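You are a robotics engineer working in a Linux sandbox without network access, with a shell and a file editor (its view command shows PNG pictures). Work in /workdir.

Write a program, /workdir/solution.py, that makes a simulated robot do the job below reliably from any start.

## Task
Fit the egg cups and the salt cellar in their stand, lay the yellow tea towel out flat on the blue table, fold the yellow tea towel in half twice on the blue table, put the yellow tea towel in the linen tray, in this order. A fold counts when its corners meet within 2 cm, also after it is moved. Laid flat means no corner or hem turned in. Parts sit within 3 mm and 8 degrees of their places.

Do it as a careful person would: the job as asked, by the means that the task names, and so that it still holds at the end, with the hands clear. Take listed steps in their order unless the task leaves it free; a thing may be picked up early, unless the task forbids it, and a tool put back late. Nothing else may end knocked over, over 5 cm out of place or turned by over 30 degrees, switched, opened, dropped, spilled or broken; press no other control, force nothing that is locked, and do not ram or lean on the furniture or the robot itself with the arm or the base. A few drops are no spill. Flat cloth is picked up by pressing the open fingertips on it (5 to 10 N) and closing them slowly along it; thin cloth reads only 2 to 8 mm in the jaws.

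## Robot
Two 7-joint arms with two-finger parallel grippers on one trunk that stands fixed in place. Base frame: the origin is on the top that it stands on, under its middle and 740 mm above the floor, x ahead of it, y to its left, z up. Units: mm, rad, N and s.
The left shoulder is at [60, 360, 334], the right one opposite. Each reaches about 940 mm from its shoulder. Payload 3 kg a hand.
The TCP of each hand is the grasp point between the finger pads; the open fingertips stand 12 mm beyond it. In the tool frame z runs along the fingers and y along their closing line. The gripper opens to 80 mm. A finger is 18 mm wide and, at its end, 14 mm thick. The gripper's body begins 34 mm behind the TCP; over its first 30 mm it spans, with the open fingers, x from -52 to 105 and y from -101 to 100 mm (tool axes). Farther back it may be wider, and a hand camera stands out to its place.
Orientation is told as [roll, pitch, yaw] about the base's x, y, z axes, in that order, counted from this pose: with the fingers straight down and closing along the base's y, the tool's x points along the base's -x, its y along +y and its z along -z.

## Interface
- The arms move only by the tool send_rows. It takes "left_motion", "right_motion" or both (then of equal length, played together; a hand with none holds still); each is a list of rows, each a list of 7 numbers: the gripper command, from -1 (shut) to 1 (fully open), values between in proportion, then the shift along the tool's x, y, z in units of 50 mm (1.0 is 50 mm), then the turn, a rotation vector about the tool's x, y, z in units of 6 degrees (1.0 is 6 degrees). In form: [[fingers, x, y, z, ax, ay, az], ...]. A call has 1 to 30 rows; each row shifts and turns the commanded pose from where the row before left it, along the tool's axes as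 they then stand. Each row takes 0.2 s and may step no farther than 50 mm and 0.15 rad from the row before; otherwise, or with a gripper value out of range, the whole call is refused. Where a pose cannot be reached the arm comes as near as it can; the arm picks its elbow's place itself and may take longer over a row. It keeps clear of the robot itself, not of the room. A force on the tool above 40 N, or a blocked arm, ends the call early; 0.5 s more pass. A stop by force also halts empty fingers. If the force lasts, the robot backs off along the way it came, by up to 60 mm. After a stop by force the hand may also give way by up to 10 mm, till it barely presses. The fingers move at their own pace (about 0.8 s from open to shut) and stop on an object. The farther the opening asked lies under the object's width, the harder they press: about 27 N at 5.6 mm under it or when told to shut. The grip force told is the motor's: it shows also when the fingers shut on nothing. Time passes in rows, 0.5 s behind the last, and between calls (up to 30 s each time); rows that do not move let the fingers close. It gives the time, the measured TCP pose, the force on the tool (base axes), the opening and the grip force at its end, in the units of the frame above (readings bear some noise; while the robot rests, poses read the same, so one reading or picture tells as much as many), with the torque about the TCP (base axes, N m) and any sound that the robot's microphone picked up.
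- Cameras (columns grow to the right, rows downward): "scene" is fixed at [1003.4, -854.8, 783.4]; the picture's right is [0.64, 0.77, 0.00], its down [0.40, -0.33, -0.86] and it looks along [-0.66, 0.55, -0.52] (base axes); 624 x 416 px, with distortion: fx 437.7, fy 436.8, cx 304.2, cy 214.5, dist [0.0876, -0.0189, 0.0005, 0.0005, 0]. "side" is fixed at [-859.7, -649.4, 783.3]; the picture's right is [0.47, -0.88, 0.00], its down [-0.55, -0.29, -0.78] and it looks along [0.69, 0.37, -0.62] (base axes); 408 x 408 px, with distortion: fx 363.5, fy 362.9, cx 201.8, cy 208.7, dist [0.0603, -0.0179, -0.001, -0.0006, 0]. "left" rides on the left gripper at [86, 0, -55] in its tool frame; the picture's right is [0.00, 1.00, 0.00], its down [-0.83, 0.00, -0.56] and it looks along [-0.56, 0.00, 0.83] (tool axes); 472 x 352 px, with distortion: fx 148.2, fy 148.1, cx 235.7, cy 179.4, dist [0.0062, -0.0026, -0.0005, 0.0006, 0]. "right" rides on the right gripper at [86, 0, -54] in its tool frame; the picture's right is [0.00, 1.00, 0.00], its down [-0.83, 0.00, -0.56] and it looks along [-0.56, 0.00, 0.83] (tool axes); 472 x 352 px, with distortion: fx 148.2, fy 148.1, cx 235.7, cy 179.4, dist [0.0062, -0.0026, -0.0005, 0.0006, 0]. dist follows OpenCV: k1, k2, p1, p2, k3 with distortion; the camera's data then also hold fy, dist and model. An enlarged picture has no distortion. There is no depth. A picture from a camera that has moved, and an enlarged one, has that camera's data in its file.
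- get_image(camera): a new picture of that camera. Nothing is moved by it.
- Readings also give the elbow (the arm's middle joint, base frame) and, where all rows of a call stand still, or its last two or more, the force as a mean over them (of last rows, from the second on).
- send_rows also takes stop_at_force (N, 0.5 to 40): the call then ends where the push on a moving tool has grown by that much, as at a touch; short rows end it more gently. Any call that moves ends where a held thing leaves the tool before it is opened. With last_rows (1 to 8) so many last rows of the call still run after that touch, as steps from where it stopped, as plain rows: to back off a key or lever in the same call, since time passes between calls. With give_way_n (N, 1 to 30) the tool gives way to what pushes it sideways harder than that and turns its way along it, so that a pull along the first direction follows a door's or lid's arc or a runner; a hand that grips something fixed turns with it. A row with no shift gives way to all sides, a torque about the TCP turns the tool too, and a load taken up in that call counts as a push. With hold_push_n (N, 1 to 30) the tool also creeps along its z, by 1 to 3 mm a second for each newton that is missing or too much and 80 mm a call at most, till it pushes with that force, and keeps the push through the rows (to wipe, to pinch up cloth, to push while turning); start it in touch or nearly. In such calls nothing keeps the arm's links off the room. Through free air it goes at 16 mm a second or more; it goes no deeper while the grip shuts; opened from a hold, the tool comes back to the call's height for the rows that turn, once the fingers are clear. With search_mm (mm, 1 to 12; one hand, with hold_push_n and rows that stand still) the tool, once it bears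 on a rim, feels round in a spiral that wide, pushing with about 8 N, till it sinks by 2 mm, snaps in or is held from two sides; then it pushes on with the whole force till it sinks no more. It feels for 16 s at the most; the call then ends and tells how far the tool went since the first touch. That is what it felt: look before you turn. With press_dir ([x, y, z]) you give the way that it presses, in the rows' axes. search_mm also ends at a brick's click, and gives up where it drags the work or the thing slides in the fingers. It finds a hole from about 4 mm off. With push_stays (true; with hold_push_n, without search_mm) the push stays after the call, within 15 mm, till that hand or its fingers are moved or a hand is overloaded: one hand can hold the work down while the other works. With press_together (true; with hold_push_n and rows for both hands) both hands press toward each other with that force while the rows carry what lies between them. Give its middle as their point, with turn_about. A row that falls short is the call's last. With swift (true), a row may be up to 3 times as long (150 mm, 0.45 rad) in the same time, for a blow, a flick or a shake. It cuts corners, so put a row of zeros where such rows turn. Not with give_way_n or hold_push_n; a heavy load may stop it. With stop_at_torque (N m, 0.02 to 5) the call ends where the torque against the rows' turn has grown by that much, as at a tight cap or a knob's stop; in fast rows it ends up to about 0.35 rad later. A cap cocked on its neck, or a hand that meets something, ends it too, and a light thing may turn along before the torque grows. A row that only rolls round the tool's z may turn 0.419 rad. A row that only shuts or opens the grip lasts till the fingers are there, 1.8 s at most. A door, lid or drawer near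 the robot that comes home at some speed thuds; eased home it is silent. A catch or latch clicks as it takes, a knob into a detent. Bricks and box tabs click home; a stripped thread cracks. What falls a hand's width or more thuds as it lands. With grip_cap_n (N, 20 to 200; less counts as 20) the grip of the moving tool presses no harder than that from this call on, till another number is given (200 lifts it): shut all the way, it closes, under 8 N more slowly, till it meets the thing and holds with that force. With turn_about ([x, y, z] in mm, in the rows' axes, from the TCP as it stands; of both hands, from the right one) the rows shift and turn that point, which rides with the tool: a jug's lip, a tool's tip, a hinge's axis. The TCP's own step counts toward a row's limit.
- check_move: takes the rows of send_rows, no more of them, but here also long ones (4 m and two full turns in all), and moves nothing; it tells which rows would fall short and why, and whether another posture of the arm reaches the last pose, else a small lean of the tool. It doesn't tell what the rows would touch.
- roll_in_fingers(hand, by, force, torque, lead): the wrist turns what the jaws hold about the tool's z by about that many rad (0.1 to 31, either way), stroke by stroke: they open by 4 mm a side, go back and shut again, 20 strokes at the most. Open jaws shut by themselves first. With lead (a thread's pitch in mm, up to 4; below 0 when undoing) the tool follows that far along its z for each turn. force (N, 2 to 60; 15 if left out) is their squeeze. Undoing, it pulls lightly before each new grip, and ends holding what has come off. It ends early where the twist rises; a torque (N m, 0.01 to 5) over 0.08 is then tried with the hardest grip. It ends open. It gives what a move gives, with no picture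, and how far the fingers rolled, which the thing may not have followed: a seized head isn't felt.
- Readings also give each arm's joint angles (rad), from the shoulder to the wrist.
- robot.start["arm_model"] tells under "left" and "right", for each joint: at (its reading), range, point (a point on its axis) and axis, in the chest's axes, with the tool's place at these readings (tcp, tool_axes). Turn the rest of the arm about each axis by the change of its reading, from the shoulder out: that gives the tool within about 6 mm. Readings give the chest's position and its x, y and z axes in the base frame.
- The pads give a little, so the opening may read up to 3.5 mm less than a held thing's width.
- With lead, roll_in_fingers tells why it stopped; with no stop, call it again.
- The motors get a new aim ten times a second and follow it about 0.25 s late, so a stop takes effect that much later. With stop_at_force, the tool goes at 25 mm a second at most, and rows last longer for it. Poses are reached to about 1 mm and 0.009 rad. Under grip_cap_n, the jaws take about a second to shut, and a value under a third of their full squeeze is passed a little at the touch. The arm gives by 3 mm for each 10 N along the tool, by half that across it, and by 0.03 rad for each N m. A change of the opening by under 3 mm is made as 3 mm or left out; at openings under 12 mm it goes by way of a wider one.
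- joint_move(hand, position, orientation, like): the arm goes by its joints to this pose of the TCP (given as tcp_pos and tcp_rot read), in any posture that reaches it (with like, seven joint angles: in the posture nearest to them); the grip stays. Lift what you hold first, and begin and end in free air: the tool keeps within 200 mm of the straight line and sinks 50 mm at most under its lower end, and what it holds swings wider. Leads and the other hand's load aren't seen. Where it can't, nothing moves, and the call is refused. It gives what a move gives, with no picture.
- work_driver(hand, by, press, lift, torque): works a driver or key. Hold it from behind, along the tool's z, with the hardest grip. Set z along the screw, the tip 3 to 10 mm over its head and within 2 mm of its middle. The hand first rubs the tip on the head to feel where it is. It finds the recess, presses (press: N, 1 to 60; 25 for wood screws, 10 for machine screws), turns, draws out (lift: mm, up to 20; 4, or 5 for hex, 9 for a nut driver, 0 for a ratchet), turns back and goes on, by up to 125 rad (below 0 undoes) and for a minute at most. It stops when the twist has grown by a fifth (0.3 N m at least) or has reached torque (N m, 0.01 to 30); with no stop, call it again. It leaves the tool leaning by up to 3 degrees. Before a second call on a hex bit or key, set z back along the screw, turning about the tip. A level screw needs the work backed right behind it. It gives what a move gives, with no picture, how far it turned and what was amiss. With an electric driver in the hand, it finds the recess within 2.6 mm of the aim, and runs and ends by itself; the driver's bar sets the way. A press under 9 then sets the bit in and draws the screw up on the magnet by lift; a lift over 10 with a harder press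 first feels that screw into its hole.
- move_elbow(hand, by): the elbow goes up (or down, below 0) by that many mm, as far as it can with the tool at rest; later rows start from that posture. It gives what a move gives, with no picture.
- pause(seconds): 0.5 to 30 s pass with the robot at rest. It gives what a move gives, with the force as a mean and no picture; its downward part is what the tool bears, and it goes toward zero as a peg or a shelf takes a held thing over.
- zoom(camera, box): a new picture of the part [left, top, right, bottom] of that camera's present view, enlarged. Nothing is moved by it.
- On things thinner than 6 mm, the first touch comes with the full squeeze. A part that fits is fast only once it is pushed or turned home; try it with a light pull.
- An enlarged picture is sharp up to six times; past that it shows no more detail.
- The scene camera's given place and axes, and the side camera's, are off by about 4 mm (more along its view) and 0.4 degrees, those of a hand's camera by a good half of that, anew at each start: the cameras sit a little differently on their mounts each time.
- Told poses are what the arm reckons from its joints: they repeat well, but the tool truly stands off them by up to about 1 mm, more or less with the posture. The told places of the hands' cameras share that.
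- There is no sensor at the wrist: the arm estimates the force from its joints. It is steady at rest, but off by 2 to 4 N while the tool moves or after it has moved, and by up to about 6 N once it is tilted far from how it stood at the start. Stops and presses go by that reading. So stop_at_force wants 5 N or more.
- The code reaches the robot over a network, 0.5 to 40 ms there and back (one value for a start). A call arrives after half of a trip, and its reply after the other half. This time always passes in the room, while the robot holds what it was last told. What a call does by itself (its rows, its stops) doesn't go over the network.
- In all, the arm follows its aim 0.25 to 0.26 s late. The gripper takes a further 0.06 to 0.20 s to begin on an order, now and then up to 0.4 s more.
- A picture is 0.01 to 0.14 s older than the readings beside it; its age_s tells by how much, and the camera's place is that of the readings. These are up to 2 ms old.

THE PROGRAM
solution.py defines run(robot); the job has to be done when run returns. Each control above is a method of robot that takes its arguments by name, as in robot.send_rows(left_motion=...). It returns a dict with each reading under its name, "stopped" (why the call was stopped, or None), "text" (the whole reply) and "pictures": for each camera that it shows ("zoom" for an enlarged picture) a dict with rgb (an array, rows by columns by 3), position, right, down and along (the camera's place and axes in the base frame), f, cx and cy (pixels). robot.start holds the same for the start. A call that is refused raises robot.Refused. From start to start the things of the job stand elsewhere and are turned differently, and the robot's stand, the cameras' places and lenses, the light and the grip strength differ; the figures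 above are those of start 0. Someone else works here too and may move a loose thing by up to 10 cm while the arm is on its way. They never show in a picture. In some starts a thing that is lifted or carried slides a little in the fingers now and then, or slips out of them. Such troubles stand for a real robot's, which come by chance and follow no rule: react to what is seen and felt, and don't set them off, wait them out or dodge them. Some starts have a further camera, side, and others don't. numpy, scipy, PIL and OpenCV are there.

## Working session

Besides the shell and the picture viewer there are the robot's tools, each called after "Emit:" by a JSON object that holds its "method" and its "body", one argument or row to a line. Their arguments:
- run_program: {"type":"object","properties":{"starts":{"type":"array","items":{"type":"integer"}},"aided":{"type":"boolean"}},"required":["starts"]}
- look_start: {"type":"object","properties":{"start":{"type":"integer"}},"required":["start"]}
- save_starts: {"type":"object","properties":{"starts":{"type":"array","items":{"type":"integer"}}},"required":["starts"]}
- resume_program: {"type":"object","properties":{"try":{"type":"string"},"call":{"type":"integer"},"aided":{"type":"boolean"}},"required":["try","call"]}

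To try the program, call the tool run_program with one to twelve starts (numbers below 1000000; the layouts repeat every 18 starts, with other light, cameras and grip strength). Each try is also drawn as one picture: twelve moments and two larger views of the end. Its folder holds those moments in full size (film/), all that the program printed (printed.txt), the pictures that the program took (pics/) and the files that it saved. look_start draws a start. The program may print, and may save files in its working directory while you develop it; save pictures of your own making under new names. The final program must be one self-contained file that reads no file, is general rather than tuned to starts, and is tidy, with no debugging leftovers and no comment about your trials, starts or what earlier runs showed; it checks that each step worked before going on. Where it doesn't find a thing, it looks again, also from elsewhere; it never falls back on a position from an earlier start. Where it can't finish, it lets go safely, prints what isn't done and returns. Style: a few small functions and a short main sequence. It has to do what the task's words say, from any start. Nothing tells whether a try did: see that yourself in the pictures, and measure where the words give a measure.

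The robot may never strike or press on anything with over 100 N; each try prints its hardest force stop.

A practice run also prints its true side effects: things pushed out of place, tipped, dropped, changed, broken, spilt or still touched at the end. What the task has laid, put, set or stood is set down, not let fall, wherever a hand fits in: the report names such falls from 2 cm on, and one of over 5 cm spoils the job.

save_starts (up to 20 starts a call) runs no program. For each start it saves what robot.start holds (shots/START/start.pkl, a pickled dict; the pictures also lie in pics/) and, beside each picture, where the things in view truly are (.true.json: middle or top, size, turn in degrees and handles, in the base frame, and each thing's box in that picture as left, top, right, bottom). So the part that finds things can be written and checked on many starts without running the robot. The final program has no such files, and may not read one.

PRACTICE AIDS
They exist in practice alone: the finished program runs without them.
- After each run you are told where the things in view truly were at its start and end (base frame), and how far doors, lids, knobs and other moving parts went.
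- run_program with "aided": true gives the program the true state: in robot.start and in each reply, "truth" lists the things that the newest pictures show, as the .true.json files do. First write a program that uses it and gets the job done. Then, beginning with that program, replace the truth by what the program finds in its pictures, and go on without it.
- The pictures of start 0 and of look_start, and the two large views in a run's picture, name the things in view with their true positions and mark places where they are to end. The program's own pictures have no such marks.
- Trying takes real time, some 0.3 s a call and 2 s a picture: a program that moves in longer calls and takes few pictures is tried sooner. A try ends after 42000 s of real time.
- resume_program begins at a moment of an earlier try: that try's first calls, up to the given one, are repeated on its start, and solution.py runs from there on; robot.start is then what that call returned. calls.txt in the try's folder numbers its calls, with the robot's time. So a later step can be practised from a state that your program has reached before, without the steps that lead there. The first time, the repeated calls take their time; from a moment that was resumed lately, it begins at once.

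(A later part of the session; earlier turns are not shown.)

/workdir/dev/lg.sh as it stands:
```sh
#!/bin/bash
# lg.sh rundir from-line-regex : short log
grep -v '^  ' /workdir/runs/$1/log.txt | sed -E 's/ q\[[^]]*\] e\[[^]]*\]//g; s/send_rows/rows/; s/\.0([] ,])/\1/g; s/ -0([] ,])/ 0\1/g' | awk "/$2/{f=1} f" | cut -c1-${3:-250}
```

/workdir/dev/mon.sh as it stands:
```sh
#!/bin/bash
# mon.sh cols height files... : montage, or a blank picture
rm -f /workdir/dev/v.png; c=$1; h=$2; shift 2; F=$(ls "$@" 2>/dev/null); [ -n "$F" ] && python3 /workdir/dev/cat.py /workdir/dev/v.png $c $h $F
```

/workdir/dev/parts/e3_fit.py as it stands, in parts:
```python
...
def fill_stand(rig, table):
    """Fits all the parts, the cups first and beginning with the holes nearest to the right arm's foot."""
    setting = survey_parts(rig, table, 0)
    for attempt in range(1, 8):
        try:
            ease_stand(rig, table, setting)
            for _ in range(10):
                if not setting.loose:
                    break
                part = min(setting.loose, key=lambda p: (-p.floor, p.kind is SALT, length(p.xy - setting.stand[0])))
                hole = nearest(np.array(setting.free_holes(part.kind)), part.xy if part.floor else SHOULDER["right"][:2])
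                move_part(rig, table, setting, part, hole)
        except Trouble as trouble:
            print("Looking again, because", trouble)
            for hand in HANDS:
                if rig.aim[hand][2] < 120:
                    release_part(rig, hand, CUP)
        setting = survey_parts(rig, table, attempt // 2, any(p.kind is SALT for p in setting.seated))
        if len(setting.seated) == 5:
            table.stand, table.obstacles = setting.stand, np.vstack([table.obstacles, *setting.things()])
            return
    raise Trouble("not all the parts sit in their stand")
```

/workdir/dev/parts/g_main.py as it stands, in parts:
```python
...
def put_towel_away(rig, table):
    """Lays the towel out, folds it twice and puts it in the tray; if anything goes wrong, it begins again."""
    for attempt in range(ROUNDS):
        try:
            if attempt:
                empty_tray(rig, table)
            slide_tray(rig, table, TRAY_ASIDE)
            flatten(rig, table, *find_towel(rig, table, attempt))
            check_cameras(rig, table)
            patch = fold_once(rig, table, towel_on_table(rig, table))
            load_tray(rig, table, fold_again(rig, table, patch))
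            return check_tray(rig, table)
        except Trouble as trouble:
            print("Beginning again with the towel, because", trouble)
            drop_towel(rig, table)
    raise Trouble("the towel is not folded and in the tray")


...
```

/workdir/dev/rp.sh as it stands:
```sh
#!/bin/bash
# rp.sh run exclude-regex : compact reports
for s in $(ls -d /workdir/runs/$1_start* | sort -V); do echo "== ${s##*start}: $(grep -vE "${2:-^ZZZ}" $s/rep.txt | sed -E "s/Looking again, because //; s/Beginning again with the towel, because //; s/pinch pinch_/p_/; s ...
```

Emit:
{"method": "run_program", "body": {
  "starts": [144,145,146,147,148,149,150,151,152,153,154,155],
  "aided": true
}}

```text
start 144: the program ran to its end; ended at 644 s after 428 calls; force stops 0; side effects: none; picture: runs/051_start144/film.png
truly, at the start (base frame, mm): egg cup stand middle [225.0, -326.0, 8.0], turned -30.0 degrees; banded egg cup middle [159.0, -10.0, 26.0], turned -59.0 degrees; banded egg cup middle [192.0, -157.0, 26.0], turned -21.0 degrees; banded egg cup middle [43.0, -106.0, 26.0], turned 57.0 degrees; banded egg cup middle [66.0, -198.0, 26.0], turned 20.0 degrees; blue salt cellar middle [386.0, -87.0, 35.0], turned 143.0 degrees; yellow tea towel middle [-385.0, -485.0, 20.0], its own corners [[-231.0, -452.0, 1.0], [-343.0, -502.0, 1.0], [-403.0, -473.0, 42.0], [-399.0, -640.0, 1.0]], 25% lying open; blue table top [290.0, 134.0, 0.0], turned -135.0 degrees; linen tray inside top [587.0, 361.0, 5.0], turned -141.0 degrees
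truly, at the end (base frame, mm): egg cup stand middle [266.0, -317.0, 8.0], turned -31.0 degrees; banded egg cup middle [323.0, -303.0, 34.0], turned 1.0 degrees; banded egg cup middle [213.0, -330.0, 34.0], turned 40.0 degrees; banded egg cup middle [281.0, -371.0, 34.0], turned 118.0 degrees; banded egg cup middle [253.0, -261.0, 34.0], turned 35.0 degrees; blue salt cellar middle [267.0, -316.0, 43.0], turned 98.0 degrees; yellow tea towel middle [460.0, 9.0, 16.0], its own corners [[471.0, 27.0, 2.0], [416.0, 182.0, 1.0], [372.0, -82.0, 1.0], [489.0, -30.0, 1.0]], 23% lying open; blue table top [290.0, 134.0, 0.0], turned -135.0 degrees; linen tray inside top [594.0, 366.0, 5.0], turned -141.0 degrees; linen tray middle [594.0, 366.0, 15.0], turned 39.0 degrees

start 145: the program ran to its end; ended at 870 s after 538 calls; force stops 2, the hardest at 56 N; side effects: none; picture: runs/051_start145/film.png
truly, at the start (base frame, mm): egg cup stand middle [152.0, -247.0, 8.0], turned 134.0 degrees; banded egg cup middle [134.0, -64.0, 26.0], turned 173.0 degrees; banded egg cup middle [257.0, -70.0, 26.0], turned 146.0 degrees; banded egg cup middle [-112.0, -57.0, 26.0], turned 88.0 degrees; banded egg cup middle [199.0, -130.0, 26.0], turned -33.0 degrees; blue salt cellar middle [321.0, -13.0, 35.0], turned 46.0 degrees; yellow tea towel middle [-373.0, -388.0, 23.0], its own corners [[-220.0, -369.0, 1.0], [-332.0, -409.0, 1.0], [-423.0, -331.0, 35.0], [-418.0, -529.0, 1.0]], 22% lying open; blue table top [290.0, 205.0, 0.0], turned -135.0 degrees; linen tray inside top [610.0, 409.0, 5.0], turned -145.0 degrees
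truly, at the end (base frame, mm): egg cup stand middle [179.0, -215.0, 8.0], turned 134.0 degrees; banded egg cup middle [179.0, -272.0, 34.0], turned -97.0 degrees; banded egg cup middle [123.0, -214.0, 34.0], turned -125.0 degrees; banded egg cup middle [236.0, -216.0, 34.0], turned -108.0 degrees; banded egg cup middle [179.0, -159.0, 34.0], turned -64.0 degrees; blue salt cellar middle [179.0, -216.0, 43.0], turned 106.0 degrees; yellow tea towel middle [436.0, 184.0, 19.0], its own corners [[511.0, 204.0, 38.0], [421.0, 205.0, 60.0], [478.0, 293.0, 2.0], [542.0, 120.0, 1.0]], 19% lying open; blue table top [290.0, 205.0, 0.0], turned -135.0 degrees; linen tray inside top [616.0, 411.0, 5.0], turned -145.0 degrees; linen tray middle [616.0, 411.0, 15.0], turned 35.0 degrees

start 146: the program ran to its end; ended at 488 s after 351 calls; force stops 0; side effects: none; picture: runs/051_start146/film.png
truly, at the start (base frame, mm): egg cup stand middle [474.0, -502.0, 8.0], turned 95.0 degrees; banded egg cup middle [326.0, -532.0, 26.0], turned 41.0 degrees; banded egg cup middle [531.0, -319.0, 26.0], turned 13.0 degrees; banded egg cup middle [199.0, -373.0, 26.0], turned -37.0 degrees; banded egg cup middle [390.0, -382.0, 26.0], turned -21.0 degrees; blue salt cellar middle [168.0, -447.0, 35.0], turned 1.0 degrees; yellow tea towel middle [144.0, -906.0, 22.0], its own corners [[250.0, -788.0, 1.0], [199.0, -888.0, 1.0], [-10.0, -908.0, 1.0], [239.0, -1020.0, 1.0]], 25% lying open; blue table top [210.0, -100.0, 0.0], turned -90.0 degrees; linen tray inside top [361.0, 365.0, 5.0], turned -89.0 degrees; plastic plant pot middle [-85.0, -910.0, 60.0], turned -90.0 degrees; succulent middle [-85.0, -570.0, 53.0], turned 160.0 degrees
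truly, at the end (base frame, mm): egg cup stand middle [474.0, -502.0, 8.0], turned 94.0 degrees; banded egg cup middle [438.0, -545.0, 34.0], turned 41.0 degrees; banded egg cup middle [512.0, -459.0, 34.0], turned -17.0 degrees; banded egg cup middle [517.0, -538.0, 34.0], turned -7.0 degrees; banded egg cup middle [432.0, -466.0, 34.0], turned -20.0 degrees; blue salt cellar middle [474.0, -502.0, 43.0], turned -89.0 degrees; yellow tea towel middle [144.0, -906.0, 22.0], its own corners [[250.0, -788.0, 1.0], [199.0, -888.0, 1.0], [-10.0, -908.0, 1.0], [239.0, -1020.0, 1.0]], 25% lying open; blue table top [210.0, -100.0, 0.0], turned -90.0 degrees; linen tray inside top [361.0, 376.0, 5.0], turned -89.0 degrees; linen tray middle [361.0, 376.0, 15.0], turned 91.0 degrees

start 147: the program ran to its end; ended at 404 s after 223 calls; force stops 0; side effects: none; picture: runs/051_start147/film.png
truly, at the start (base frame, mm): egg cup stand middle [196.0, -264.0, 8.0], turned -122.0 degrees; banded egg cup middle [80.0, -86.0, 26.0], turned -86.0 degrees; banded egg cup middle [395.0, -122.0, 26.0], turned -156.0 degrees; banded egg cup middle [12.0, -182.0, 26.0], turned -101.0 degrees; banded egg cup middle [59.0, 126.0, 26.0], turned -52.0 degrees; blue salt cellar middle [435.0, -20.0, 35.0], turned 14.0 degrees; yellow tea towel middle [-367.0, -291.0, 21.0], its own corners [[-206.0, -278.0, 1.0], [-303.0, -321.0, 1.0], [-397.0, -253.0, 31.0], [-420.0, -398.0, 1.0]], 22% lying open; blue table top [290.0, 205.0, 0.0], turned -135.0 degrees; linen tray inside top [590.0, 429.0, 5.0], turned -141.0 degrees
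truly, at the end (base frame, mm): egg cup stand middle [277.0, -207.0, 8.0], turned -123.0 degrees; banded egg cup middle [289.0, -263.0, 34.0], turned -70.0 degrees; banded egg cup middle [223.0, -219.0, 34.0], turned 174.0 degrees; banded egg cup middle [267.0, -152.0, 34.0], turned -146.0 degrees; banded egg cup middle [332.0, -196.0, 34.0], turned 126.0 degrees; blue salt cellar middle [391.0, 37.0, 14.0], turned 43.0 degrees; yellow tea towel middle [-367.0, -291.0, 21.0], its own corners [[-206.0, -278.0, 1.0], [-303.0, -321.0, 1.0], [-397.0, -253.0, 31.0], [-420.0, -398.0, 1.0]], 22% lying open; blue table top [290.0, 205.0, 0.0], turned -135.0 degrees; linen tray inside top [590.0, 429.0, 5.0], turned -141.0 degrees; linen tray middle [590.0, 429.0, 15.0], turned 39.0 degrees

start 148: the program ran to its end; ended at 927 s after 652 calls; force stops 13, the hardest at 71 N; side effects: none; picture: runs/051_start148/film.png
truly, at the start (base frame, mm): egg cup stand middle [448.0, -540.0, 8.0], turned 171.0 degrees; banded egg cup middle [360.0, -305.0, 26.0], turned 86.0 degrees; banded egg cup middle [415.0, -403.0, 26.0], turned -15.0 degrees; banded egg cup middle [208.0, -534.0, 26.0], turned -10.0 degrees; banded egg cup middle [297.0, -440.0, 26.0], turned 79.0 degrees; blue salt cellar middle [549.0, -406.0, 35.0], turned -147.0 degrees; yellow tea towel middle [132.0, -913.0, 24.0], its own corners [[234.0, -806.0, 1.0], [176.0, -894.0, 1.0], [94.0, -921.0, 41.0], [207.0, -1033.0, 1.0]], 21% lying open; blue table top [210.0, -100.0, 0.0], turned -90.0 degrees; linen tray inside top [362.0, 209.0, 5.0], turned -102.0 degrees
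truly, at the end (base frame, mm): egg cup stand middle [449.0, -541.0, 8.0], turned 171.0 degrees; banded egg cup middle [482.0, -587.0, 34.0], turned -124.0 degrees; banded egg cup middle [415.0, -495.0, 34.0], turned -15.0 degrees; banded egg cup middle [493.0, -507.0, 34.0], turned -55.0 degrees; banded egg cup middle [404.0, -574.0, 34.0], turned -56.0 degrees; blue salt cellar middle [448.0, -541.0, 43.0], turned -132.0 degrees; yellow tea towel middle [339.0, -69.0, 5.0], its own corners [[198.0, -294.0, 13.0], [540.0, -235.0, 4.0], [497.0, 60.0, 1.0], [172.0, 91.0, 1.0]], 68% lying open; blue table top [210.0, -100.0, 0.0], turned -90.0 degrees; linen tray inside top [357.0, 217.0, 5.0], turned -103.0 degrees; linen tray middle [357.0, 217.0, 15.0], turned 77.0 degrees

start 149: the program ran to its end; ended at 599 s after 199 calls; force stops 0; side effects: none; picture: runs/051_start149/film.png
truly, at the start (base frame, mm): egg cup stand middle [236.0, -296.0, 8.0], turned -54.0 degrees; banded egg cup middle [-79.0, -190.0, 26.0], turned 78.0 degrees; banded egg cup middle [120.0, -208.0, 26.0], turned -65.0 degrees; banded egg cup middle [291.0, -156.0, 26.0], turned 69.0 degrees; banded egg cup middle [9.0, -153.0, 26.0], turned 153.0 degrees; blue salt cellar middle [151.0, 100.0, 35.0], turned -172.0 degrees; yellow tea towel middle [-337.0, -369.0, 19.0], its own corners [[-174.0, -391.0, 1.0], [-298.0, -404.0, 1.0], [-361.0, -320.0, 13.0], [-448.0, -516.0, 1.0]], 27% lying open; blue table top [290.0, 134.0, 0.0], turned -135.0 degrees; linen tray inside top [637.0, 301.0, 5.0], turned -150.0 degrees
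truly, at the end (base frame, mm): egg cup stand middle [253.0, -290.0, 8.0], turned -54.0 degrees; banded egg cup middle [-79.0, -190.0, 26.0], turned 78.0 degrees; banded egg cup middle [75.0, -194.0, 19.0], turned -86.0 degrees; banded egg cup middle [197.0, -280.0, 34.0], turned 160.0 degrees; banded egg cup middle [9.0, -153.0, 26.0], turned 153.0 degrees; blue salt cellar middle [151.0, 100.0, 35.0], turned -172.0 degrees; yellow tea towel middle [-337.0, -369.0, 19.0], its own corners [[-174.0, -391.0, 1.0], [-298.0, -404.0, 1.0], [-361.0, -320.0, 13.0], [-448.0, -516.0, 1.0]], 27% lying open; blue table top [290.0, 134.0, 0.0], turned -135.0 degrees; linen tray inside top [637.0, 301.0, 5.0], turned -150.0 degrees; linen tray middle [637.0, 301.0, 15.0], turned 30.0 degrees

start 150: the program ran to its end; ended at 837 s after 556 calls; force stops 7, the hardest at 62 N; side effects: none; picture: runs/051_start150/film.png
truly, at the start (base frame, mm): egg cup stand middle [473.0, -443.0, 8.0], turned -95.0 degrees; banded egg cup middle [390.0, -297.0, 26.0], turned 51.0 degrees; banded egg cup middle [322.0, -505.0, 26.0], turned -175.0 degrees; banded egg cup middle [446.0, -578.0, 26.0], turned 89.0 degrees; banded egg cup middle [167.0, -597.0, 26.0], turned -41.0 degrees; blue salt cellar middle [492.0, -142.0, 35.0], turned -86.0 degrees; yellow tea towel middle [169.0, -1029.0, 22.0], its own corners [[261.0, -906.0, 1.0], [230.0, -1006.0, 1.0], [123.0, -1018.0, 36.0], [277.0, -1143.0, 8.0]], 22% lying open; blue table top [210.0, -100.0, 0.0], turned -90.0 degrees; linen tray inside top [351.0, 340.0, 5.0], turned -83.0 degrees
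truly, at the end (base frame, mm): egg cup stand middle [473.0, -443.0, 8.0], turned -95.0 degrees; banded egg cup middle [518.0, -407.0, 34.0], turned 52.0 degrees; banded egg cup middle [430.0, -480.0, 34.0], turned 19.0 degrees; banded egg cup middle [437.0, -398.0, 34.0], turned 103.0 degrees; banded egg cup middle [509.0, -487.0, 34.0], turned -148.0 degrees; blue salt cellar middle [473.0, -443.0, 43.0], turned -86.0 degrees; yellow tea towel middle [361.0, -44.0, 13.0], its own corners [[301.0, 100.0, 1.0], [374.0, 79.0, 11.0], [384.0, -250.0, 12.0], [268.0, -162.0, 17.0]], 33% lying open; blue table top [210.0, -100.0, 0.0], turned -90.0 degrees; linen tray inside top [358.0, 346.0, 5.0], turned -83.0 degrees; linen tray middle [358.0, 346.0, 15.0], turned 97.0 degrees

start 151: the program ran to its end; ended at 517 s after 223 calls; force stops 0; side effects: none; picture: runs/051_start151/film.png
truly, at the start (base frame, mm): egg cup stand middle [238.0, -251.0, 8.0], turned -89.0 degrees; banded egg cup middle [-16.0, -155.0, 26.0], turned 48.0 degrees; banded egg cup middle [132.0, -134.0, 26.0], turned 50.0 degrees; banded egg cup middle [337.0, -92.0, 26.0], turned -60.0 degrees; banded egg cup middle [78.0, -209.0, 26.0], turned -65.0 degrees; blue salt cellar middle [414.0, -118.0, 35.0], turned 86.0 degrees; yellow tea towel middle [-417.0, -422.0, 23.0], its own corners [[-261.0, -449.0, 1.0], [-377.0, -443.0, 1.0], [-454.0, -329.0, 24.0], [-500.0, -543.0, 1.0]], 25% lying open; blue table top [290.0, 134.0, 0.0], turned -135.0 degrees; linen tray inside top [625.0, 361.0, 5.0], turned -117.0 degrees
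truly, at the end (base frame, mm): egg cup stand middle [243.0, -247.0, 8.0], turned -89.0 degrees; banded egg cup middle [285.0, -287.0, 34.0], turned 18.0 degrees; banded egg cup middle [205.0, -287.0, 34.0], turned 155.0 degrees; banded egg cup middle [372.0, -51.0, 19.0], turned -54.0 degrees; banded egg cup middle [202.0, -207.0, 34.0], turned -20.0 degrees; blue salt cellar middle [244.0, -247.0, 43.0], turned 116.0 degrees; yellow tea towel middle [-417.0, -422.0, 23.0], its own corners [[-261.0, -449.0, 1.0], [-377.0, -443.0, 1.0], [-454.0, -329.0, 24.0], [-500.0, -543.0, 1.0]], 25% lying open; blue table top [290.0, 134.0, 0.0], turned -135.0 degrees; linen tray inside top [625.0, 361.0, 5.0], turned -117.0 degrees; linen tray middle [625.0, 361.0, 15.0], turned 63.0 degrees

start 152: the program ran to its end; ended at 274 s after 205 calls; force stops 0; side effects: none; picture: runs/051_start152/film.png
truly, at the start (base frame, mm): egg cup stand middle [482.0, -436.0, 8.0], turned 75.0 degrees; banded egg cup middle [526.0, -179.0, 26.0], turned 100.0 degrees; banded egg cup middle [346.0, -361.0, 26.0], turned -164.0 degrees; banded egg cup middle [333.0, -669.0, 26.0], turned 168.0 degrees; banded egg cup middle [363.0, -568.0, 26.0], turned 129.0 degrees; blue salt cellar middle [337.0, -466.0, 35.0], turned -83.0 degrees; yellow tea towel middle [155.0, -1018.0, 21.0], its own corners [[251.0, -902.0, 1.0], [240.0, -955.0, 18.0], [71.0, -1005.0, 70.0], [206.0, -1077.0, 4.0]], 23% lying open; blue table top [210.0, -100.0, 0.0], turned -90.0 degrees; linen tray inside top [315.0, 203.0, 5.0], turned -98.0 degrees
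truly, at the end (base frame, mm): egg cup stand middle [483.0, -437.0, 8.0], turned 75.0 degrees; banded egg cup middle [511.0, -487.0, 34.0], turned 69.0 degrees; banded egg cup middle [435.0, -467.0, 34.0], turned 50.0 degrees; banded egg cup middle [531.0, -409.0, 34.0], turned 168.0 degrees; banded egg cup middle [454.0, -389.0, 34.0], turned 127.0 degrees; blue salt cellar middle [404.0, -417.0, 24.0], turned 55.0 degrees; yellow tea towel middle [155.0, -1018.0, 21.0], its own corners [[251.0, -902.0, 1.0], [240.0, -955.0, 18.0], [71.0, -1005.0, 70.0], [206.0, -1077.0, 4.0]], 23% lying open; blue table top [210.0, -100.0, 0.0], turned -90.0 degrees; linen tray inside top [315.0, 203.0, 5.0], turned -98.0 degrees; linen tray middle [315.0, 203.0, 15.0], turned 82.0 degrees

start 153: the program ran to its end; ended at 1205 s after 774 calls; force stops 0; side effects: none; picture: runs/051_start153/film.png
truly, at the start (base frame, mm): egg cup stand middle [226.0, -262.0, 8.0], turned 65.0 degrees; banded egg cup middle [-103.0, -71.0, 26.0], turned -86.0 degrees; banded egg cup middle [-5.0, -174.0, 26.0], turned -15.0 degrees; banded egg cup middle [138.0, -152.0, 26.0], turned 92.0 degrees; banded egg cup middle [101.0, 13.0, 26.0], turned 77.0 degrees; blue salt cellar middle [296.0, -56.0, 35.0], turned -157.0 degrees; yellow tea towel middle [-413.0, -345.0, 20.0], its own corners [[-268.0, -322.0, 1.0], [-377.0, -367.0, 2.0], [-463.0, -297.0, 53.0], [-428.0, -497.0, 1.0]], 23% lying open; blue table top [290.0, 205.0, 0.0], turned -135.0 degrees; linen tray inside top [723.0, 412.0, 5.0], turned -130.0 degrees
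truly, at the end (base frame, mm): egg cup stand middle [246.0, -251.0, 8.0], turned 66.0 degrees; banded egg cup middle [298.0, -232.0, 34.0], turned -10.0 degrees; banded egg cup middle [267.0, -304.0, 34.0], turned -59.0 degrees; banded egg cup middle [194.0, -272.0, 34.0], turned -176.0 degrees; banded egg cup middle [226.0, -199.0, 34.0], turned 33.0 degrees; blue salt cellar middle [246.0, -251.0, 43.0], turned -37.0 degrees; yellow tea towel middle [490.0, 137.0, 12.0], its own corners [[341.0, 160.0, 16.0], [620.0, -22.0, 7.0], [460.0, 216.0, 13.0], [558.0, 105.0, 22.0]], 29% lying open; blue table top [290.0, 205.0, 0.0], turned -135.0 degrees; linen tray inside top [728.0, 417.0, 5.0], turned -130.0 degrees; linen tray middle [728.0, 417.0, 15.0], turned 50.0 degrees

start 154: the program ran to its end; ended at 1075 s after 664 calls; force stops 4, the hardest at 74 N; side effects: none; picture: runs/051_start154/film.png
truly, at the start (base frame, mm): egg cup stand middle [160.0, -250.0, 8.0], turned 47.0 degrees; banded egg cup middle [-108.0, -133.0, 26.0], turned 114.0 degrees; banded egg cup middle [86.0, -160.0, 26.0], turned 95.0 degrees; banded egg cup middle [428.0, -80.0, 26.0], turned 52.0 degrees; banded egg cup middle [191.0, -75.0, 26.0], turned -9.0 degrees; blue salt cellar middle [294.0, -83.0, 35.0], turned 135.0 degrees; yellow tea towel middle [-357.0, -312.0, 21.0], its own corners [[-200.0, -310.0, 1.0], [-322.0, -307.0, 1.0], [-404.0, -232.0, 22.0], [-388.0, -346.0, 19.0]], 23% lying open; blue table top [290.0, 205.0, 0.0], turned -135.0 degrees; linen tray inside top [653.0, 393.0, 5.0], turned -137.0 degrees
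truly, at the end (base frame, mm): egg cup stand middle [185.0, -216.0, 8.0], turned 45.0 degrees; banded egg cup middle [185.0, -158.0, 34.0], turned 23.0 degrees; banded egg cup middle [185.0, -273.0, 34.0], turned 125.0 degrees; banded egg cup middle [242.0, -216.0, 34.0], turned 69.0 degrees; banded egg cup middle [128.0, -215.0, 34.0], turned -22.0 degrees; blue salt cellar middle [184.0, -216.0, 43.0], turned -164.0 degrees; yellow tea towel middle [413.0, 67.0, 15.0], its own corners [[467.0, -78.0, 17.0], [287.0, 70.0, 8.0], [461.0, 201.0, 34.0], [480.0, 104.0, 1.0]], 23% lying open; blue table top [290.0, 205.0, 0.0], turned -135.0 degrees; linen tray inside top [657.0, 397.0, 5.0], turned -137.0 degrees; linen tray middle [657.0, 397.0, 15.0], turned 43.0 degrees

start 155: the program ran to its end; ended at 467 s after 200 calls; force stops 0; side effects: none; picture: runs/051_start155/film.png
truly, at the start (base frame, mm): egg cup stand middle [462.0, -538.0, 8.0], turned -145.0 degrees; banded egg cup middle [256.0, -485.0, 26.0], turned -128.0 degrees; banded egg cup middle [444.0, -392.0, 26.0], turned 14.0 degrees; banded egg cup middle [203.0, -582.0, 26.0], turned -81.0 degrees; banded egg cup middle [348.0, -382.0, 26.0], turned -123.0 degrees; blue salt cellar middle [420.0, -237.0, 35.0], turned -22.0 degrees; yellow tea towel middle [122.0, -973.0, 22.0], its own corners [[242.0, -857.0, 1.0], [174.0, -943.0, 1.0], [38.0, -947.0, 32.0], [136.0, -1111.0, 3.0]], 25% lying open; blue table top [210.0, -100.0, 0.0], turned -90.0 degrees; linen tray inside top [342.0, 300.0, 5.0], turned -84.0 degrees
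truly, at the end (base frame, mm): egg cup stand middle [462.0, -538.0, 8.0], turned -145.0 degrees; banded egg cup middle [256.0, -485.0, 26.0], turned -128.0 degrees; banded egg cup middle [464.0, -557.0, 32.0], turned -14.0 degrees; banded egg cup middle [203.0, -582.0, 26.0], turned -81.0 degrees; banded egg cup middle [388.0, -501.0, 26.0], turned -112.0 degrees; blue salt cellar middle [420.0, -237.0, 35.0], turned -22.0 degrees; yellow tea towel middle [122.0, -973.0, 22.0], its own corners [[242.0, -857.0, 1.0], [174.0, -943.0, 1.0], [38.0, -947.0, 32.0], [136.0, -1111.0, 3.0]], 25% lying open; blue table top [210.0, -100.0, 0.0], turned -90.0 degrees; linen tray inside top [342.0, 300.0, 5.0], turned -84.0 degrees; linen tray middle [342.0, 300.0, 15.0], turned 96.0 degrees
```

```bash
cd /workdir/dev; for s in 147 149 151 152 155 146; do echo "== $s: $(sed -E "s/Looking again, because //; s/Beginning again with the towel, because //; s/ True stand/ /" ../runs/051_start$s/rep.txt | cut -c1-75 | head -24 | tr '\n' ';')"; done
```

```text
== 147: survey #3 t9  [-1,-4] seated 0 loose c2 c1 c2 c1 s3;P#17 the stand is no longer where it was;survey #20 t45  [1,-3] seated 0 loose c2 c2 c2 c2 s3;seat #41 l p0.0 1 off 1 z34;seat #74 l p0.2 2 off 1 z34;seat #97 l p0.4 3 off 2 z34;seat #118 l p0.2 4 off 1 z34;P#126 the part is not in the fingers;survey #131 t183  [1,-3] seated 4 loose s290;P#140 the part is not in the fingers;survey #145 t219  [1,-3] seated 4 loose s289;P#153 the part is not in the fingers;survey #159 t255  [1,-2] seated 4 loose s21;P#167 the part is not in the fingers;survey #173 t292  [1,-3] seated 4 loose s21;P#181 the part is not in the fingers;survey #194 t342  [1,-2] seated 4 loose s21;P#202 the part is not in the fingers;survey #212 t396  [3,0] seated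 4 loose s21;P#212 The job is not done: not all the parts sit in their stand;END #217 0.22 top 67 [245,106,120,150] [245,120,106,150,195,140] t 404;
== 149: survey #3 t10  [3,-2] seated 0 loose c2 c2 c1 c3 s1;seat #37 l p0.2 1 off 1 z34;P#47 the part is not in the fingers;survey #64 t108  [2,-2] seated 1 loose c4 c3 c43 s1;P#68 an egg cup is no longer where it was;survey #85 t185  [1,-2] seated 1 loose c4 c3 c43 s1;P#89 an egg cup is no longer where it was;survey #106 t265  [1,-2] seated 1 loose c4 c3 c43 s1;P#110 an egg cup is no longer where it was;survey #126 t341  [1,-1] seated 1 loose c4 c3 c43 s1;P#132 an egg cup is no longer where it was;survey #148 t420  [1,-2] seated 1 loose c4 c3 c43 s1;P#154 an egg cup is no longer where it was;survey #171 t501  [1,-2] seated 1 loose c4 c3 c43 s1;P#175 an egg cup is no longer where it was;survey #192 t578  [1,-1] seated 1 loose c4 c3 c43 s1;P#192 The job is not done: not all the parts sit in their stand;END #197 0.27 top 67 [301,125,106,215] [301,106,125,215,200,187] t 598;
== 151: survey #3 t10  [-2,-2] seated 0 loose c1 c0 c1 c1 s1;seat #38 l p0.2 1 off 1 z34;seat #58 l p0.4 2 off 1 z34;P#66 the part is not in the fingers;survey #83 t128 False stand [-1,-1] seated 2 loose c1 s1;seat #104 l p0.4 3 off 1 z34;seat #125 l p0.0 4 off 1 z43;survey #142 t238 False stand [-1,-1] seated 4 loose;survey #158 t292 False stand [-1,-1] seated 4 loose;survey #172 t340 False stand [-1,-1] seated 4 loose;survey #188 t393 False stand [-1,-1] seated 4 loose;survey #202 t441 False stand [-1,-1] seated 4 loose;survey #218 t494 False stand [-1,-1] seated 4 loose;P#218 The job is not done: not all the parts sit in their stand;END #223 0.25 top 77 [257,116,139,220] [257,139,116,220,228,159] t 516;
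== 152: survey #5 t13  [6,-1] seated 0 loose c8 c6 c4 c9 s4;seat #26 r p0.2 1 off 1 z34;seat #46 r p0.2 2 off 1 z34;seat #67 r p0.0 3 off 0 z34;seat #88 r p0.0 4 off 1 z34;seat #109 r p0.2 4 off 0 z43;P#133 the part is not in the fingers;survey #137 t157  [1,2] seated 4 loose s19;P#144 the part is not in the fingers;survey #148 t174  [3,2] seated 4 loose s20;P#155 the part is not in the fingers;survey #159 t197  [3,2] seated 4 loose s20;P#166 the part is not in the fingers;survey #168 t216  [-1,3] seated 4 loose s18;P#175 the part is not in the fingers;survey #177 t230  [-1,3] seated 4 loose s17;P#184 the part is not in the fingers;survey #186 t247  [-7,2] seated 4 loose s22;P#193 the part is not in the fingers;survey #195 t268  [-7,2] seated 4 loose s21;P#195 The job is not done: not all the parts sit in their stand;END #200 0.23 top 73 [181,57,184,167] [181,184,57,167,219,127] t 274;
== 155: survey #3 t9  [-1,-1] seated 0 loose c2 c2 c1 c3 s3;P#12 the part is not in the fingers;survey #24 t51 False stand [-1,0] seated 0 loose c2 c1 c0 s2;seat #57 r p0.4 0 off 27 z42;P#88 an egg cup is no longer where it was;survey #100 t161 False stand [-1,1] seated 0 loose c0 c1 s345;P#107 the part is not in the fingers;survey #119 t217 False stand [-1,1] seated 0 loose c0 c1 s346;P#126 the part is not in the fingers;survey #138 t275 False stand [-1,1] seated 0 loose c0 c1 s345;P#145 the part is not in the fingers;survey #157 t332 False stand [-1,1] seated 0 loose c1 c0 c54 s345;P#164 the part is not in the fingers;survey #176 t389 False stand [-1,1] seated 0 loose c0 c1 c54 s345;P#183 the part is not in the fingers;survey #195 t444 False stand [-1,0] seated 0 loose c0 c1 s345;P#195 The job is not done: not all the parts sit in their stand;END #200 0.25 top 73 [275,110,140,193] [275,140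,110,193,225,172] t 466;
== 146: survey #3 t7  [-2,2] seated 0 loose c2 c4 c3 c3 s4;seat #34 r p0.4 1 off 1 z34;seat #53 r p0.4 2 off 0 z34;seat #73 r p0.0 3 off 1 z34;set_down #88 r [200,-50];seat #109 r p0.0 4 off 1 z34;set_down #124 r [200,-50];P#145 the salt cellar is no longer where it was;survey #147 t172  [-1,-1] seated 5 loose;P#195 the tray cannot be brought to its place;intray 0 0;P#246 the tray cannot be brought to its place;intray 0 0;P#297 the tray cannot be brought to its place;P#346 The job is not done: the tray cannot be brought to its place;END #351 0.25 top 76 [232,112,210,273] [232,210,112,273,286,138] t 487;
```

```bash
cd /workdir/dev; x(){ ./lg.sh 051_start$1 "^#$2 " 210 | grep -v '^>>' | head -$3; echo; }; x 147 122 7; x 149 43 7; x 151 62 7; x 155 7 8; x 152 103 14
```

```text
#122 s32_look_closely_l
close [5.4,2.2] [-8.2,-1]
#123 rows t 165.9 l [259.5 -61.9 106.7 -90 -0.2 0.4] F[1,0,1] w51.5/0 
#124 rows t 168.3 l [259.4 -60.8 61.4 -90 -0.2 0.4] F[2,0,0] w51.5/0 
#125 rows t 169.4 l [259.3 -61.1 62 -90 -0.2 0.4] F[0,0,0] w22.7/24.8 
#126 rows t 170.8 l [264.9 -54.1 142.3 -90 0.1 -0.3] F[1,-1,-1] w0.0/18.5 stopped in row 4 (left hand): the held thing left the tool; the commanded pose is now the 
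REP P#126 Looking again, because the part is not in the fingers

#43 rows t 60.1 l [117.8 -363.5 44.8 -60.5 5.5 -10] F[-1,0,0] w43.7/39 
#44 rows t 61.5 l [114 -345.6 124 -60.4 5.9 -10.1] F[0,1,0] w33.7/0 stopped in row 4 (left hand): the held thing left the tool; the commanded pose is now the 
took left cost 3 w 33.7
#45 joint_mov t 63.2 l [304.3 -310.2 168.9 -66 12.1 -10.6] F[0,0,-2] w0.0/27.7 
#46 joint_mov t 64.4 l [301.3 -372.3 132.6 -75.3 3 -11] F[0,1,1] w0.0/28.6 
REP P#47 Looking again, because the part is not in the fingers
#48 joint_mov t 67.7 l [129.7 379.8 400.1 -90.4 0.1 0.1] F[0,0,0] w0.0/28.5 

#62 s16_look_closely_l
close [1.5,-0.9] [-0,1.7]
#63 rows t 77.9 l [190.8 -124 89.2 -14.9 0 0] F[1,1,2] w65.4/0.1 
#64 rows t 80.2 l [190.9 -124.5 44.5 -14.9 0 0] F[1,1,3] w65.4/0 
#65 rows t 81.8 l [190.9 -124.5 44.6 -14.9 0 -0.1] F[1,1,3] w43.0/39.4 
#66 rows t 83.1 l [190.9 -124.5 124.8 -14.9 0.3 -0.1] F[1,1,0] w7.7/0.1 stopped in row 4 (left hand): the held thing left the tool; the commanded pose is now the 
REP P#66 Looking again, because the part is not in the fingers

#7 rows t 16 r [252.6 -285.7 86.8 165.3 -22.2 5.7] F[1,1,1] w66.0/0.1 
#8 rows t 18.3 r [235.7 -281.8 45.9 165.3 -22.1 5.7] F[0,1,1] w66.0/0.1 
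#9 rows t 19.9 r [235.7 -281.8 45.9 165.3 -22.1 5.7] F[0,1,1] w44.1/21.5 
#10 rows t 21.5 r [265.5 -291.8 125.8 165.3 -22.1 5.7] F[0,1,0] w44.1/22.5 
took right cost 6 w 44.1
#11 joint_mov t 22.9 r [203.8 -414.9 132.8 164.8 -21.9 6.5] F[0,1,-1] w0.0/17.3 stopped (right hand): the held thing left the tool; the commanded pose is now the measured
REP P#12 Looking again, because the part is not in the fingers
#13 joint_mov t 25.2 r [154.9 -188.2 379.5 195.2 0.1 -0.1] F[0,0,0] w0.0/17.3 

#103 s30_seat_part_r
edge 14 [0.1,0.1] true [3.8,2.2]
#104 rows t 126.7 r [272.5 -333.5 80.3 -14.6 -10.9 2.8] F[-2,0,-1] w22.3/35.6 
#105 rows t 128.6 r [272.1 -333.4 70.8 -14.6 -10.9 2.8] F[-1,0,0] w22.3/35.9 
#106 rows t 129.5 r [272 -333.3 69.7 -15.1 -10.9 2.9] F[-1,1,-2] w34.2/0 
#107 rows t 130.8 r [288.3 -336.9 150.1 -15.1 -10.9 2.9] F[-4,-2,-2] w34.2/0.2 
#108 s31_refit_stand_r
refit [-3.9,-2.7] -0.7
#109 s32_look_closely_r
close [-9.4,12.9] [13.3,-10.1]
REP seat #109 r p0.2 4 off 0 z43
options [('r', np.float64(0.2), 18, 24, True), ('r', np.float64(0.2), 21, 27, True), ('r', np.float64(0.4), 24, 31, True), ('r', np.float64(0.2), 18, 6, False), ('r', np.float64(0.4), 21, 6, False), ('r', np.fl
#110 joint_mov t 132.5 r [301.4 -348.1 155.4 -14.5 -10.9 2.8] F[-2,0,-3] w34.2/0.1 
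#112 s33_look_closely_r
```

```bash
cd /workdir/runs; for d in */; do n=$(grep -c "left the tool" $d/log.txt 2>/dev/null); t=$(grep -c "^took" $d/log.txt 2>/dev/null); [ "${t:-0}" -gt 0 -o "${n:-0}" -gt 0 ] && echo -n "${d%/}:$t/$n "; done | sed 's/_start/:/g'; echo; for d in 051* 046*; do grep -B1 "left the tool" $d/log.txt | sed -E 's/ q\[[^]]*\] e\[[^]]*\]//g; s/send_rows t [0-9.]+//; s/F\[[^]]*\]//g; s/\.[0-9]([] ])/\1/g; s/: the held.*//' | grep stopped | sed "s/^/${d##*start} /" | cut -c1-170; done
```

```text
005:20:0/1 016:66:0/2 017:48:0/1 023:48:0/1 028:0:1/0 028:1:8/1 028:13:7/1 028:2:3/0 028:3:1/0 028:9:1/0 029:108:9/1 029:109:7/0 029:110:5/0 029:111:5/0 029:112:7/0 029:113:6/0 029:114:5/0 029:115:5/0 029:116:5/0 029:117:7/0 046:126:5/0 046:127:7/0 046:128:5/0 046:129:8/0 046:130:5/2 046:131:6/0 046:137:5/1 046:139:5/1 046:140:6/0 046:141:5/1 046:142:6/0 046:143:5/0 050:115:0/2 051:144:5/0 051:145:7/1 051:146:7/0 051:147:4/1 051:148:5/0 051:149:2/1 051:150:5/0 051:151:4/1 051:152:6/0 051:153:7/2 051:154:5/0 051:155:3/1 
145 #503  l [188 320 370 -89 -0 0]  w3.6/36 r [189 -116 369 89 0 -1]  w0.0/28 stopped in row 3 (right hand)
147 #126  l [264 -54 142 -90 0 -0]  w0.0/18 stopped in row 4 (left hand)
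149 #44  l [114 -345 124 -60 5 -10]  w33.7/0 stopped in row 4 (left hand)
151 #66  l [190 -124 124 -14 0 -0]  w7.7/0 stopped in row 4 (left hand)
153 #458  l [238 255 45 -38 0 -0]  w0.0/21 stopped in row 3 (left hand)
153 #691  l [294 364 44 -88 -1 -0]  w2.5/26 r [301 -118 44 90 -1 0]  w0.0/21 stopped in row 3 (right hand)
155 #11 joint_mov t 22 r [203 -414 132 164 -21 6]  w0.0/17 stopped (right hand)
130 #210  r [160 27 40 4 0 -0]  w0.8/0 stopped in row 3 (right hand)
130 #314  l [295 299 42 -119 0 0]  w0.8/0 stopped in row 3 (left hand)
137 #186  l [188 392 338 -90 -3 0]  w2.8/3 r [188 -191 339 89 -4 -0]  w0.0/16 stopped in row 10 (right hand)
139 #280  l [200 347 389 -90 -1 0]  w0.0/26 r [199 -149 390 90 0 0]  w1.8/33 stopped in row 3 (left hand)
141 #109  l [123 -206 140 -59 -0 0]  w0.0/18 stopped in row 4 (left hand)
```

```bash
cd /workdir/dev; for r in 028_start1 028_start13 029_start108 046_start141; do echo == $r; grep -B2 -A1 "left the tool" ../runs/$r/log.txt | sed -E 's/ q\[[^]]*\] e\[[^]]*\]//g; s/send_rows t [0-9.]+//; s/: the held.*//' | cut -c1-150; done; ./rp.sh 046 '^tray|^intray|^sv|^span|^pinch|^END' 70 | grep "== 141" | cut -c1-700; cat ../runs/051_start151/printed.txt | head; tail -3 ../runs/051_start151/calls.txt; ls ../runs/051_start151/film
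```

```text
== 028_start1
#275  l [222.4 -386.9 85.7 -89.5 0.4 -11.4] F[0,2,11] w20.9/33.9 
#276  l [224.0 -386.8 85.1 -89.4 0.0 -11.4] F[1,5,18] w20.5/34.5 
#277  l [219.4 -387.5 71.3 -89.9 -0.1 -11.4] F[0,1,-1] w0.0/26.6 stopped in row 2 (left hand)
REP P#277 Looking again, because a hand cannot get to its place
== 028_start13
#51  l [25.0 -280.1 44.3 -135.1 -16.2 -16.1] F[1,0,1] w66.0/0.0 
#52  l [24.9 -280.1 44.5 -135.1 -16.1 -16.1] F[1,1,2] w44.5/38.1 
#53  l [36.6 -264.4 97.5 -135.0 -16.4 -16.2] F[1,-2,-1] w0.0/25.3 stopped in row 4 (left hand)
#54  l [45.3 -254.2 125.0 -134.9 -16.4 -16.3] F[0,0,-1] w0.0/27.5 
== 029_start108
#381  l [200.8 349.8 389.7 -90.2 0.4 -0.2] F[-1,-1,-3] w4.0/42.0 r [200.3 -148.9 389.8 90.1 -0.4 -3.4] F[1,1,-1] w3.2/42.1 
REP span 500
#382  l [200.9 345.7 103.8 -90.1 1.7 0.1] F[-2,-2,1] w0.0/32.0 r [197.3 -147.4 102.7 90.0 -0.1 0.1] F[1,-1,0] w3.2/42.3 stopped in row 24 (left hand)
#383  l [28.1 348.5 23.7 -89.8 0.4 -0.3] F[1,0,1] w0.0/32.8 r [29.9 -148.6 23.7 90.0 0.0 0.0] F[1,-1,-2] w3.2/42.3 stopped in row 7 (left hand): the f
== 046_start141
#107  l [121.5 -208.1 62.5 -59.9 -0.3 0.3] F[1,-1,1] w52.3/0.0 
#108  l [121.3 -208.6 62.4 -59.9 -0.3 0.3] F[1,0,1] w22.3/33.6 
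#109  l [123.0 -206.1 140.1 -59.9 -0.1 0.1] F[0,0,-1] w0.0/18.5 stopped in row 4 (left hand)
REP P#109 Looking again, because the part is not in the fingers
== 141: survey #3 t10  [0,-3] seated 0 loose c1 c2 c2 c2 s1;seat #36 l p0.2 1 off 0 z34;seat #58 l p0.2 2 off 2 z34;seat #81 l p0.2 3 off 2 z34;seat #102 l p0.0 4 off 1 z34;P#109 the part is not in the fingers;survey #112 t145  [2,-3] seated 4 loose s1;seat #133 l p0.0 5 off 0 z43;survey #136 t186  [-1,1] seated 5 loose;P#184 the tray cannot be brought to its place;P#234 the tray cannot be brought to its place;P#248 The job is not done: the towel is not folded and in the tray;
221 516.2 s send_rows
222 516.9 s send_rows
223 516.9 s zoom
00_0s.png
01_31s.png
02_48s.png
03_69s.png
04_94s.png
05_129s.png
06_170s.png
07_206s.png
08_278s.png
09_360s.png
10_426s.png
11_517s.png
```

```bash
cd /workdir/dev; cat ld.py cat.py; R=../runs/051_start; for s in 147 149 151 152 155; do ls $R$s | grep -E 'png' | grep -E 'survey|look_cl' | tail -9 | tr '\n' ' '; echo; done
```

```text
import glob,pickle,json,sys
for _f in sorted(glob.glob('/workdir/dev/parts/*.py')): exec(compile(open(_f).read(),_f,'exec'))
np.set_printoptions(precision=2,suppress=True,linewidth=200)
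def tile(ims,cols,out='/workdir/dev/v.png'):
    H=max(i.shape[0] for i in ims); W=max(i.shape[1] for i in ims); ims=[np.pad(i if i.ndim==3 else np.dstack([i]*3),((0,H-i.shape[0]+2),(0,W-i.shape[1]+2),(0,0))) for i in ims]
    ims+=[ims[0]*0]*(-len(ims)%cols); cv2.imwrite(out,np.vstack([np.hstack(ims[i:i+cols]) for i in range(0,len(ims),cols)])[:,:,::-1].astype(np.uint8))
def rgb_of(c):
    l,w,y=np.moveaxis(c,-1,0); g=l+y/3; r=l-y/6+w/2; b=l-y/6-w/2
    return np.clip(np.exp(np.dstack([r,g,b]))-6,0,255).astype(np.uint8)
def tab(tr): t=tr['blue table'][0]; return Table(t['top'][:2],wrap(np.radians(t['yaw'])+np.pi/2))
def loadv(f):
    p,st,tr=pickle.load(open(f[:-4]+'.pkl','rb'))
    if 'rgb' not in p: p['rgb']=cv2.imread(f[:-4]+'.png')[:,:,::-1].copy()
    return View(p,st,{'l':'left','r':'right'}.get(f[-5],'right' if 'heap' in f else None)),st,tr
import sys,cv2,numpy as np
# cat.py out cols height files...
out,cols,h=sys.argv[1],int(sys.argv[2]),int(sys.argv[3])
ims=[]
for f in sys.argv[4:]:
    im=cv2.imread(f); im=cv2.resize(im,(int(im.shape[1]*h/im.shape[0]),h),interpolation=cv2.INTER_AREA if im.shape[0]>h else cv2.INTER_CUBIC)
    cv2.putText(im,f.split('/')[-1][:-4],(3,14),0,.45,(0,0,255),1); ims.append(im)
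rows=[np.hstack(ims[i:i+cols]) for i in range(0,len(ims),cols)]
W=max(r.shape[1] for r in rows)
cv2.imwrite(out,np.vstack([np.pad(r,((0,0),(0,W-r.shape[1]),(0,0))) for r in rows]))
s42_survey_parts_r.png s43_survey_parts_r.png s44_look_closely_l.png s45_survey_parts_r.png s46_survey_parts_r.png s47_survey_parts_r.png s48_look_closely_l.png s49_survey_parts_r.png s50_survey_parts_r.png 
s57_survey_parts_s.png s58_look_closely_l.png s59_survey_parts_r.png s60_survey_parts_r.png s61_survey_parts_r.png s62_survey_parts_r.png s63_survey_parts_r.png s64_survey_parts_s.png s65_survey_parts_s.png 
s69_survey_parts_s.png s70_survey_parts_s.png s71_survey_parts_r.png s72_survey_parts_r.png s73_survey_parts_r.png s74_survey_parts_r.png s75_survey_parts_r.png s76_survey_parts_s.png s77_survey_parts_s.png 
s45_survey_parts_r.png s46_look_closely_r.png s47_survey_parts_r.png s48_look_closely_r.png s49_survey_parts_r.png s50_look_closely_r.png s51_survey_parts_r.png s52_look_closely_r.png s53_survey_parts_r.png 
s66_survey_parts_s.png s67_look_closely_r.png s68_survey_parts_r.png s69_survey_parts_r.png s70_survey_parts_r.png s71_survey_parts_r.png s72_survey_parts_r.png s73_survey_parts_s.png s74_survey_parts_s.png 
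```

```bash
cd /workdir/dev; R=../runs/051_start; ./mon.sh 3 352 ${R}147/s42_survey_parts_r.png ${R}149/s59_survey_parts_r.png ${R}151/s71_survey_parts_r.png ${R}152/s45_survey_parts_r.png ${R}155/s68_survey_parts_r.png ${R}152/s32_look_closely_r.png
```

```text
(no output)
```

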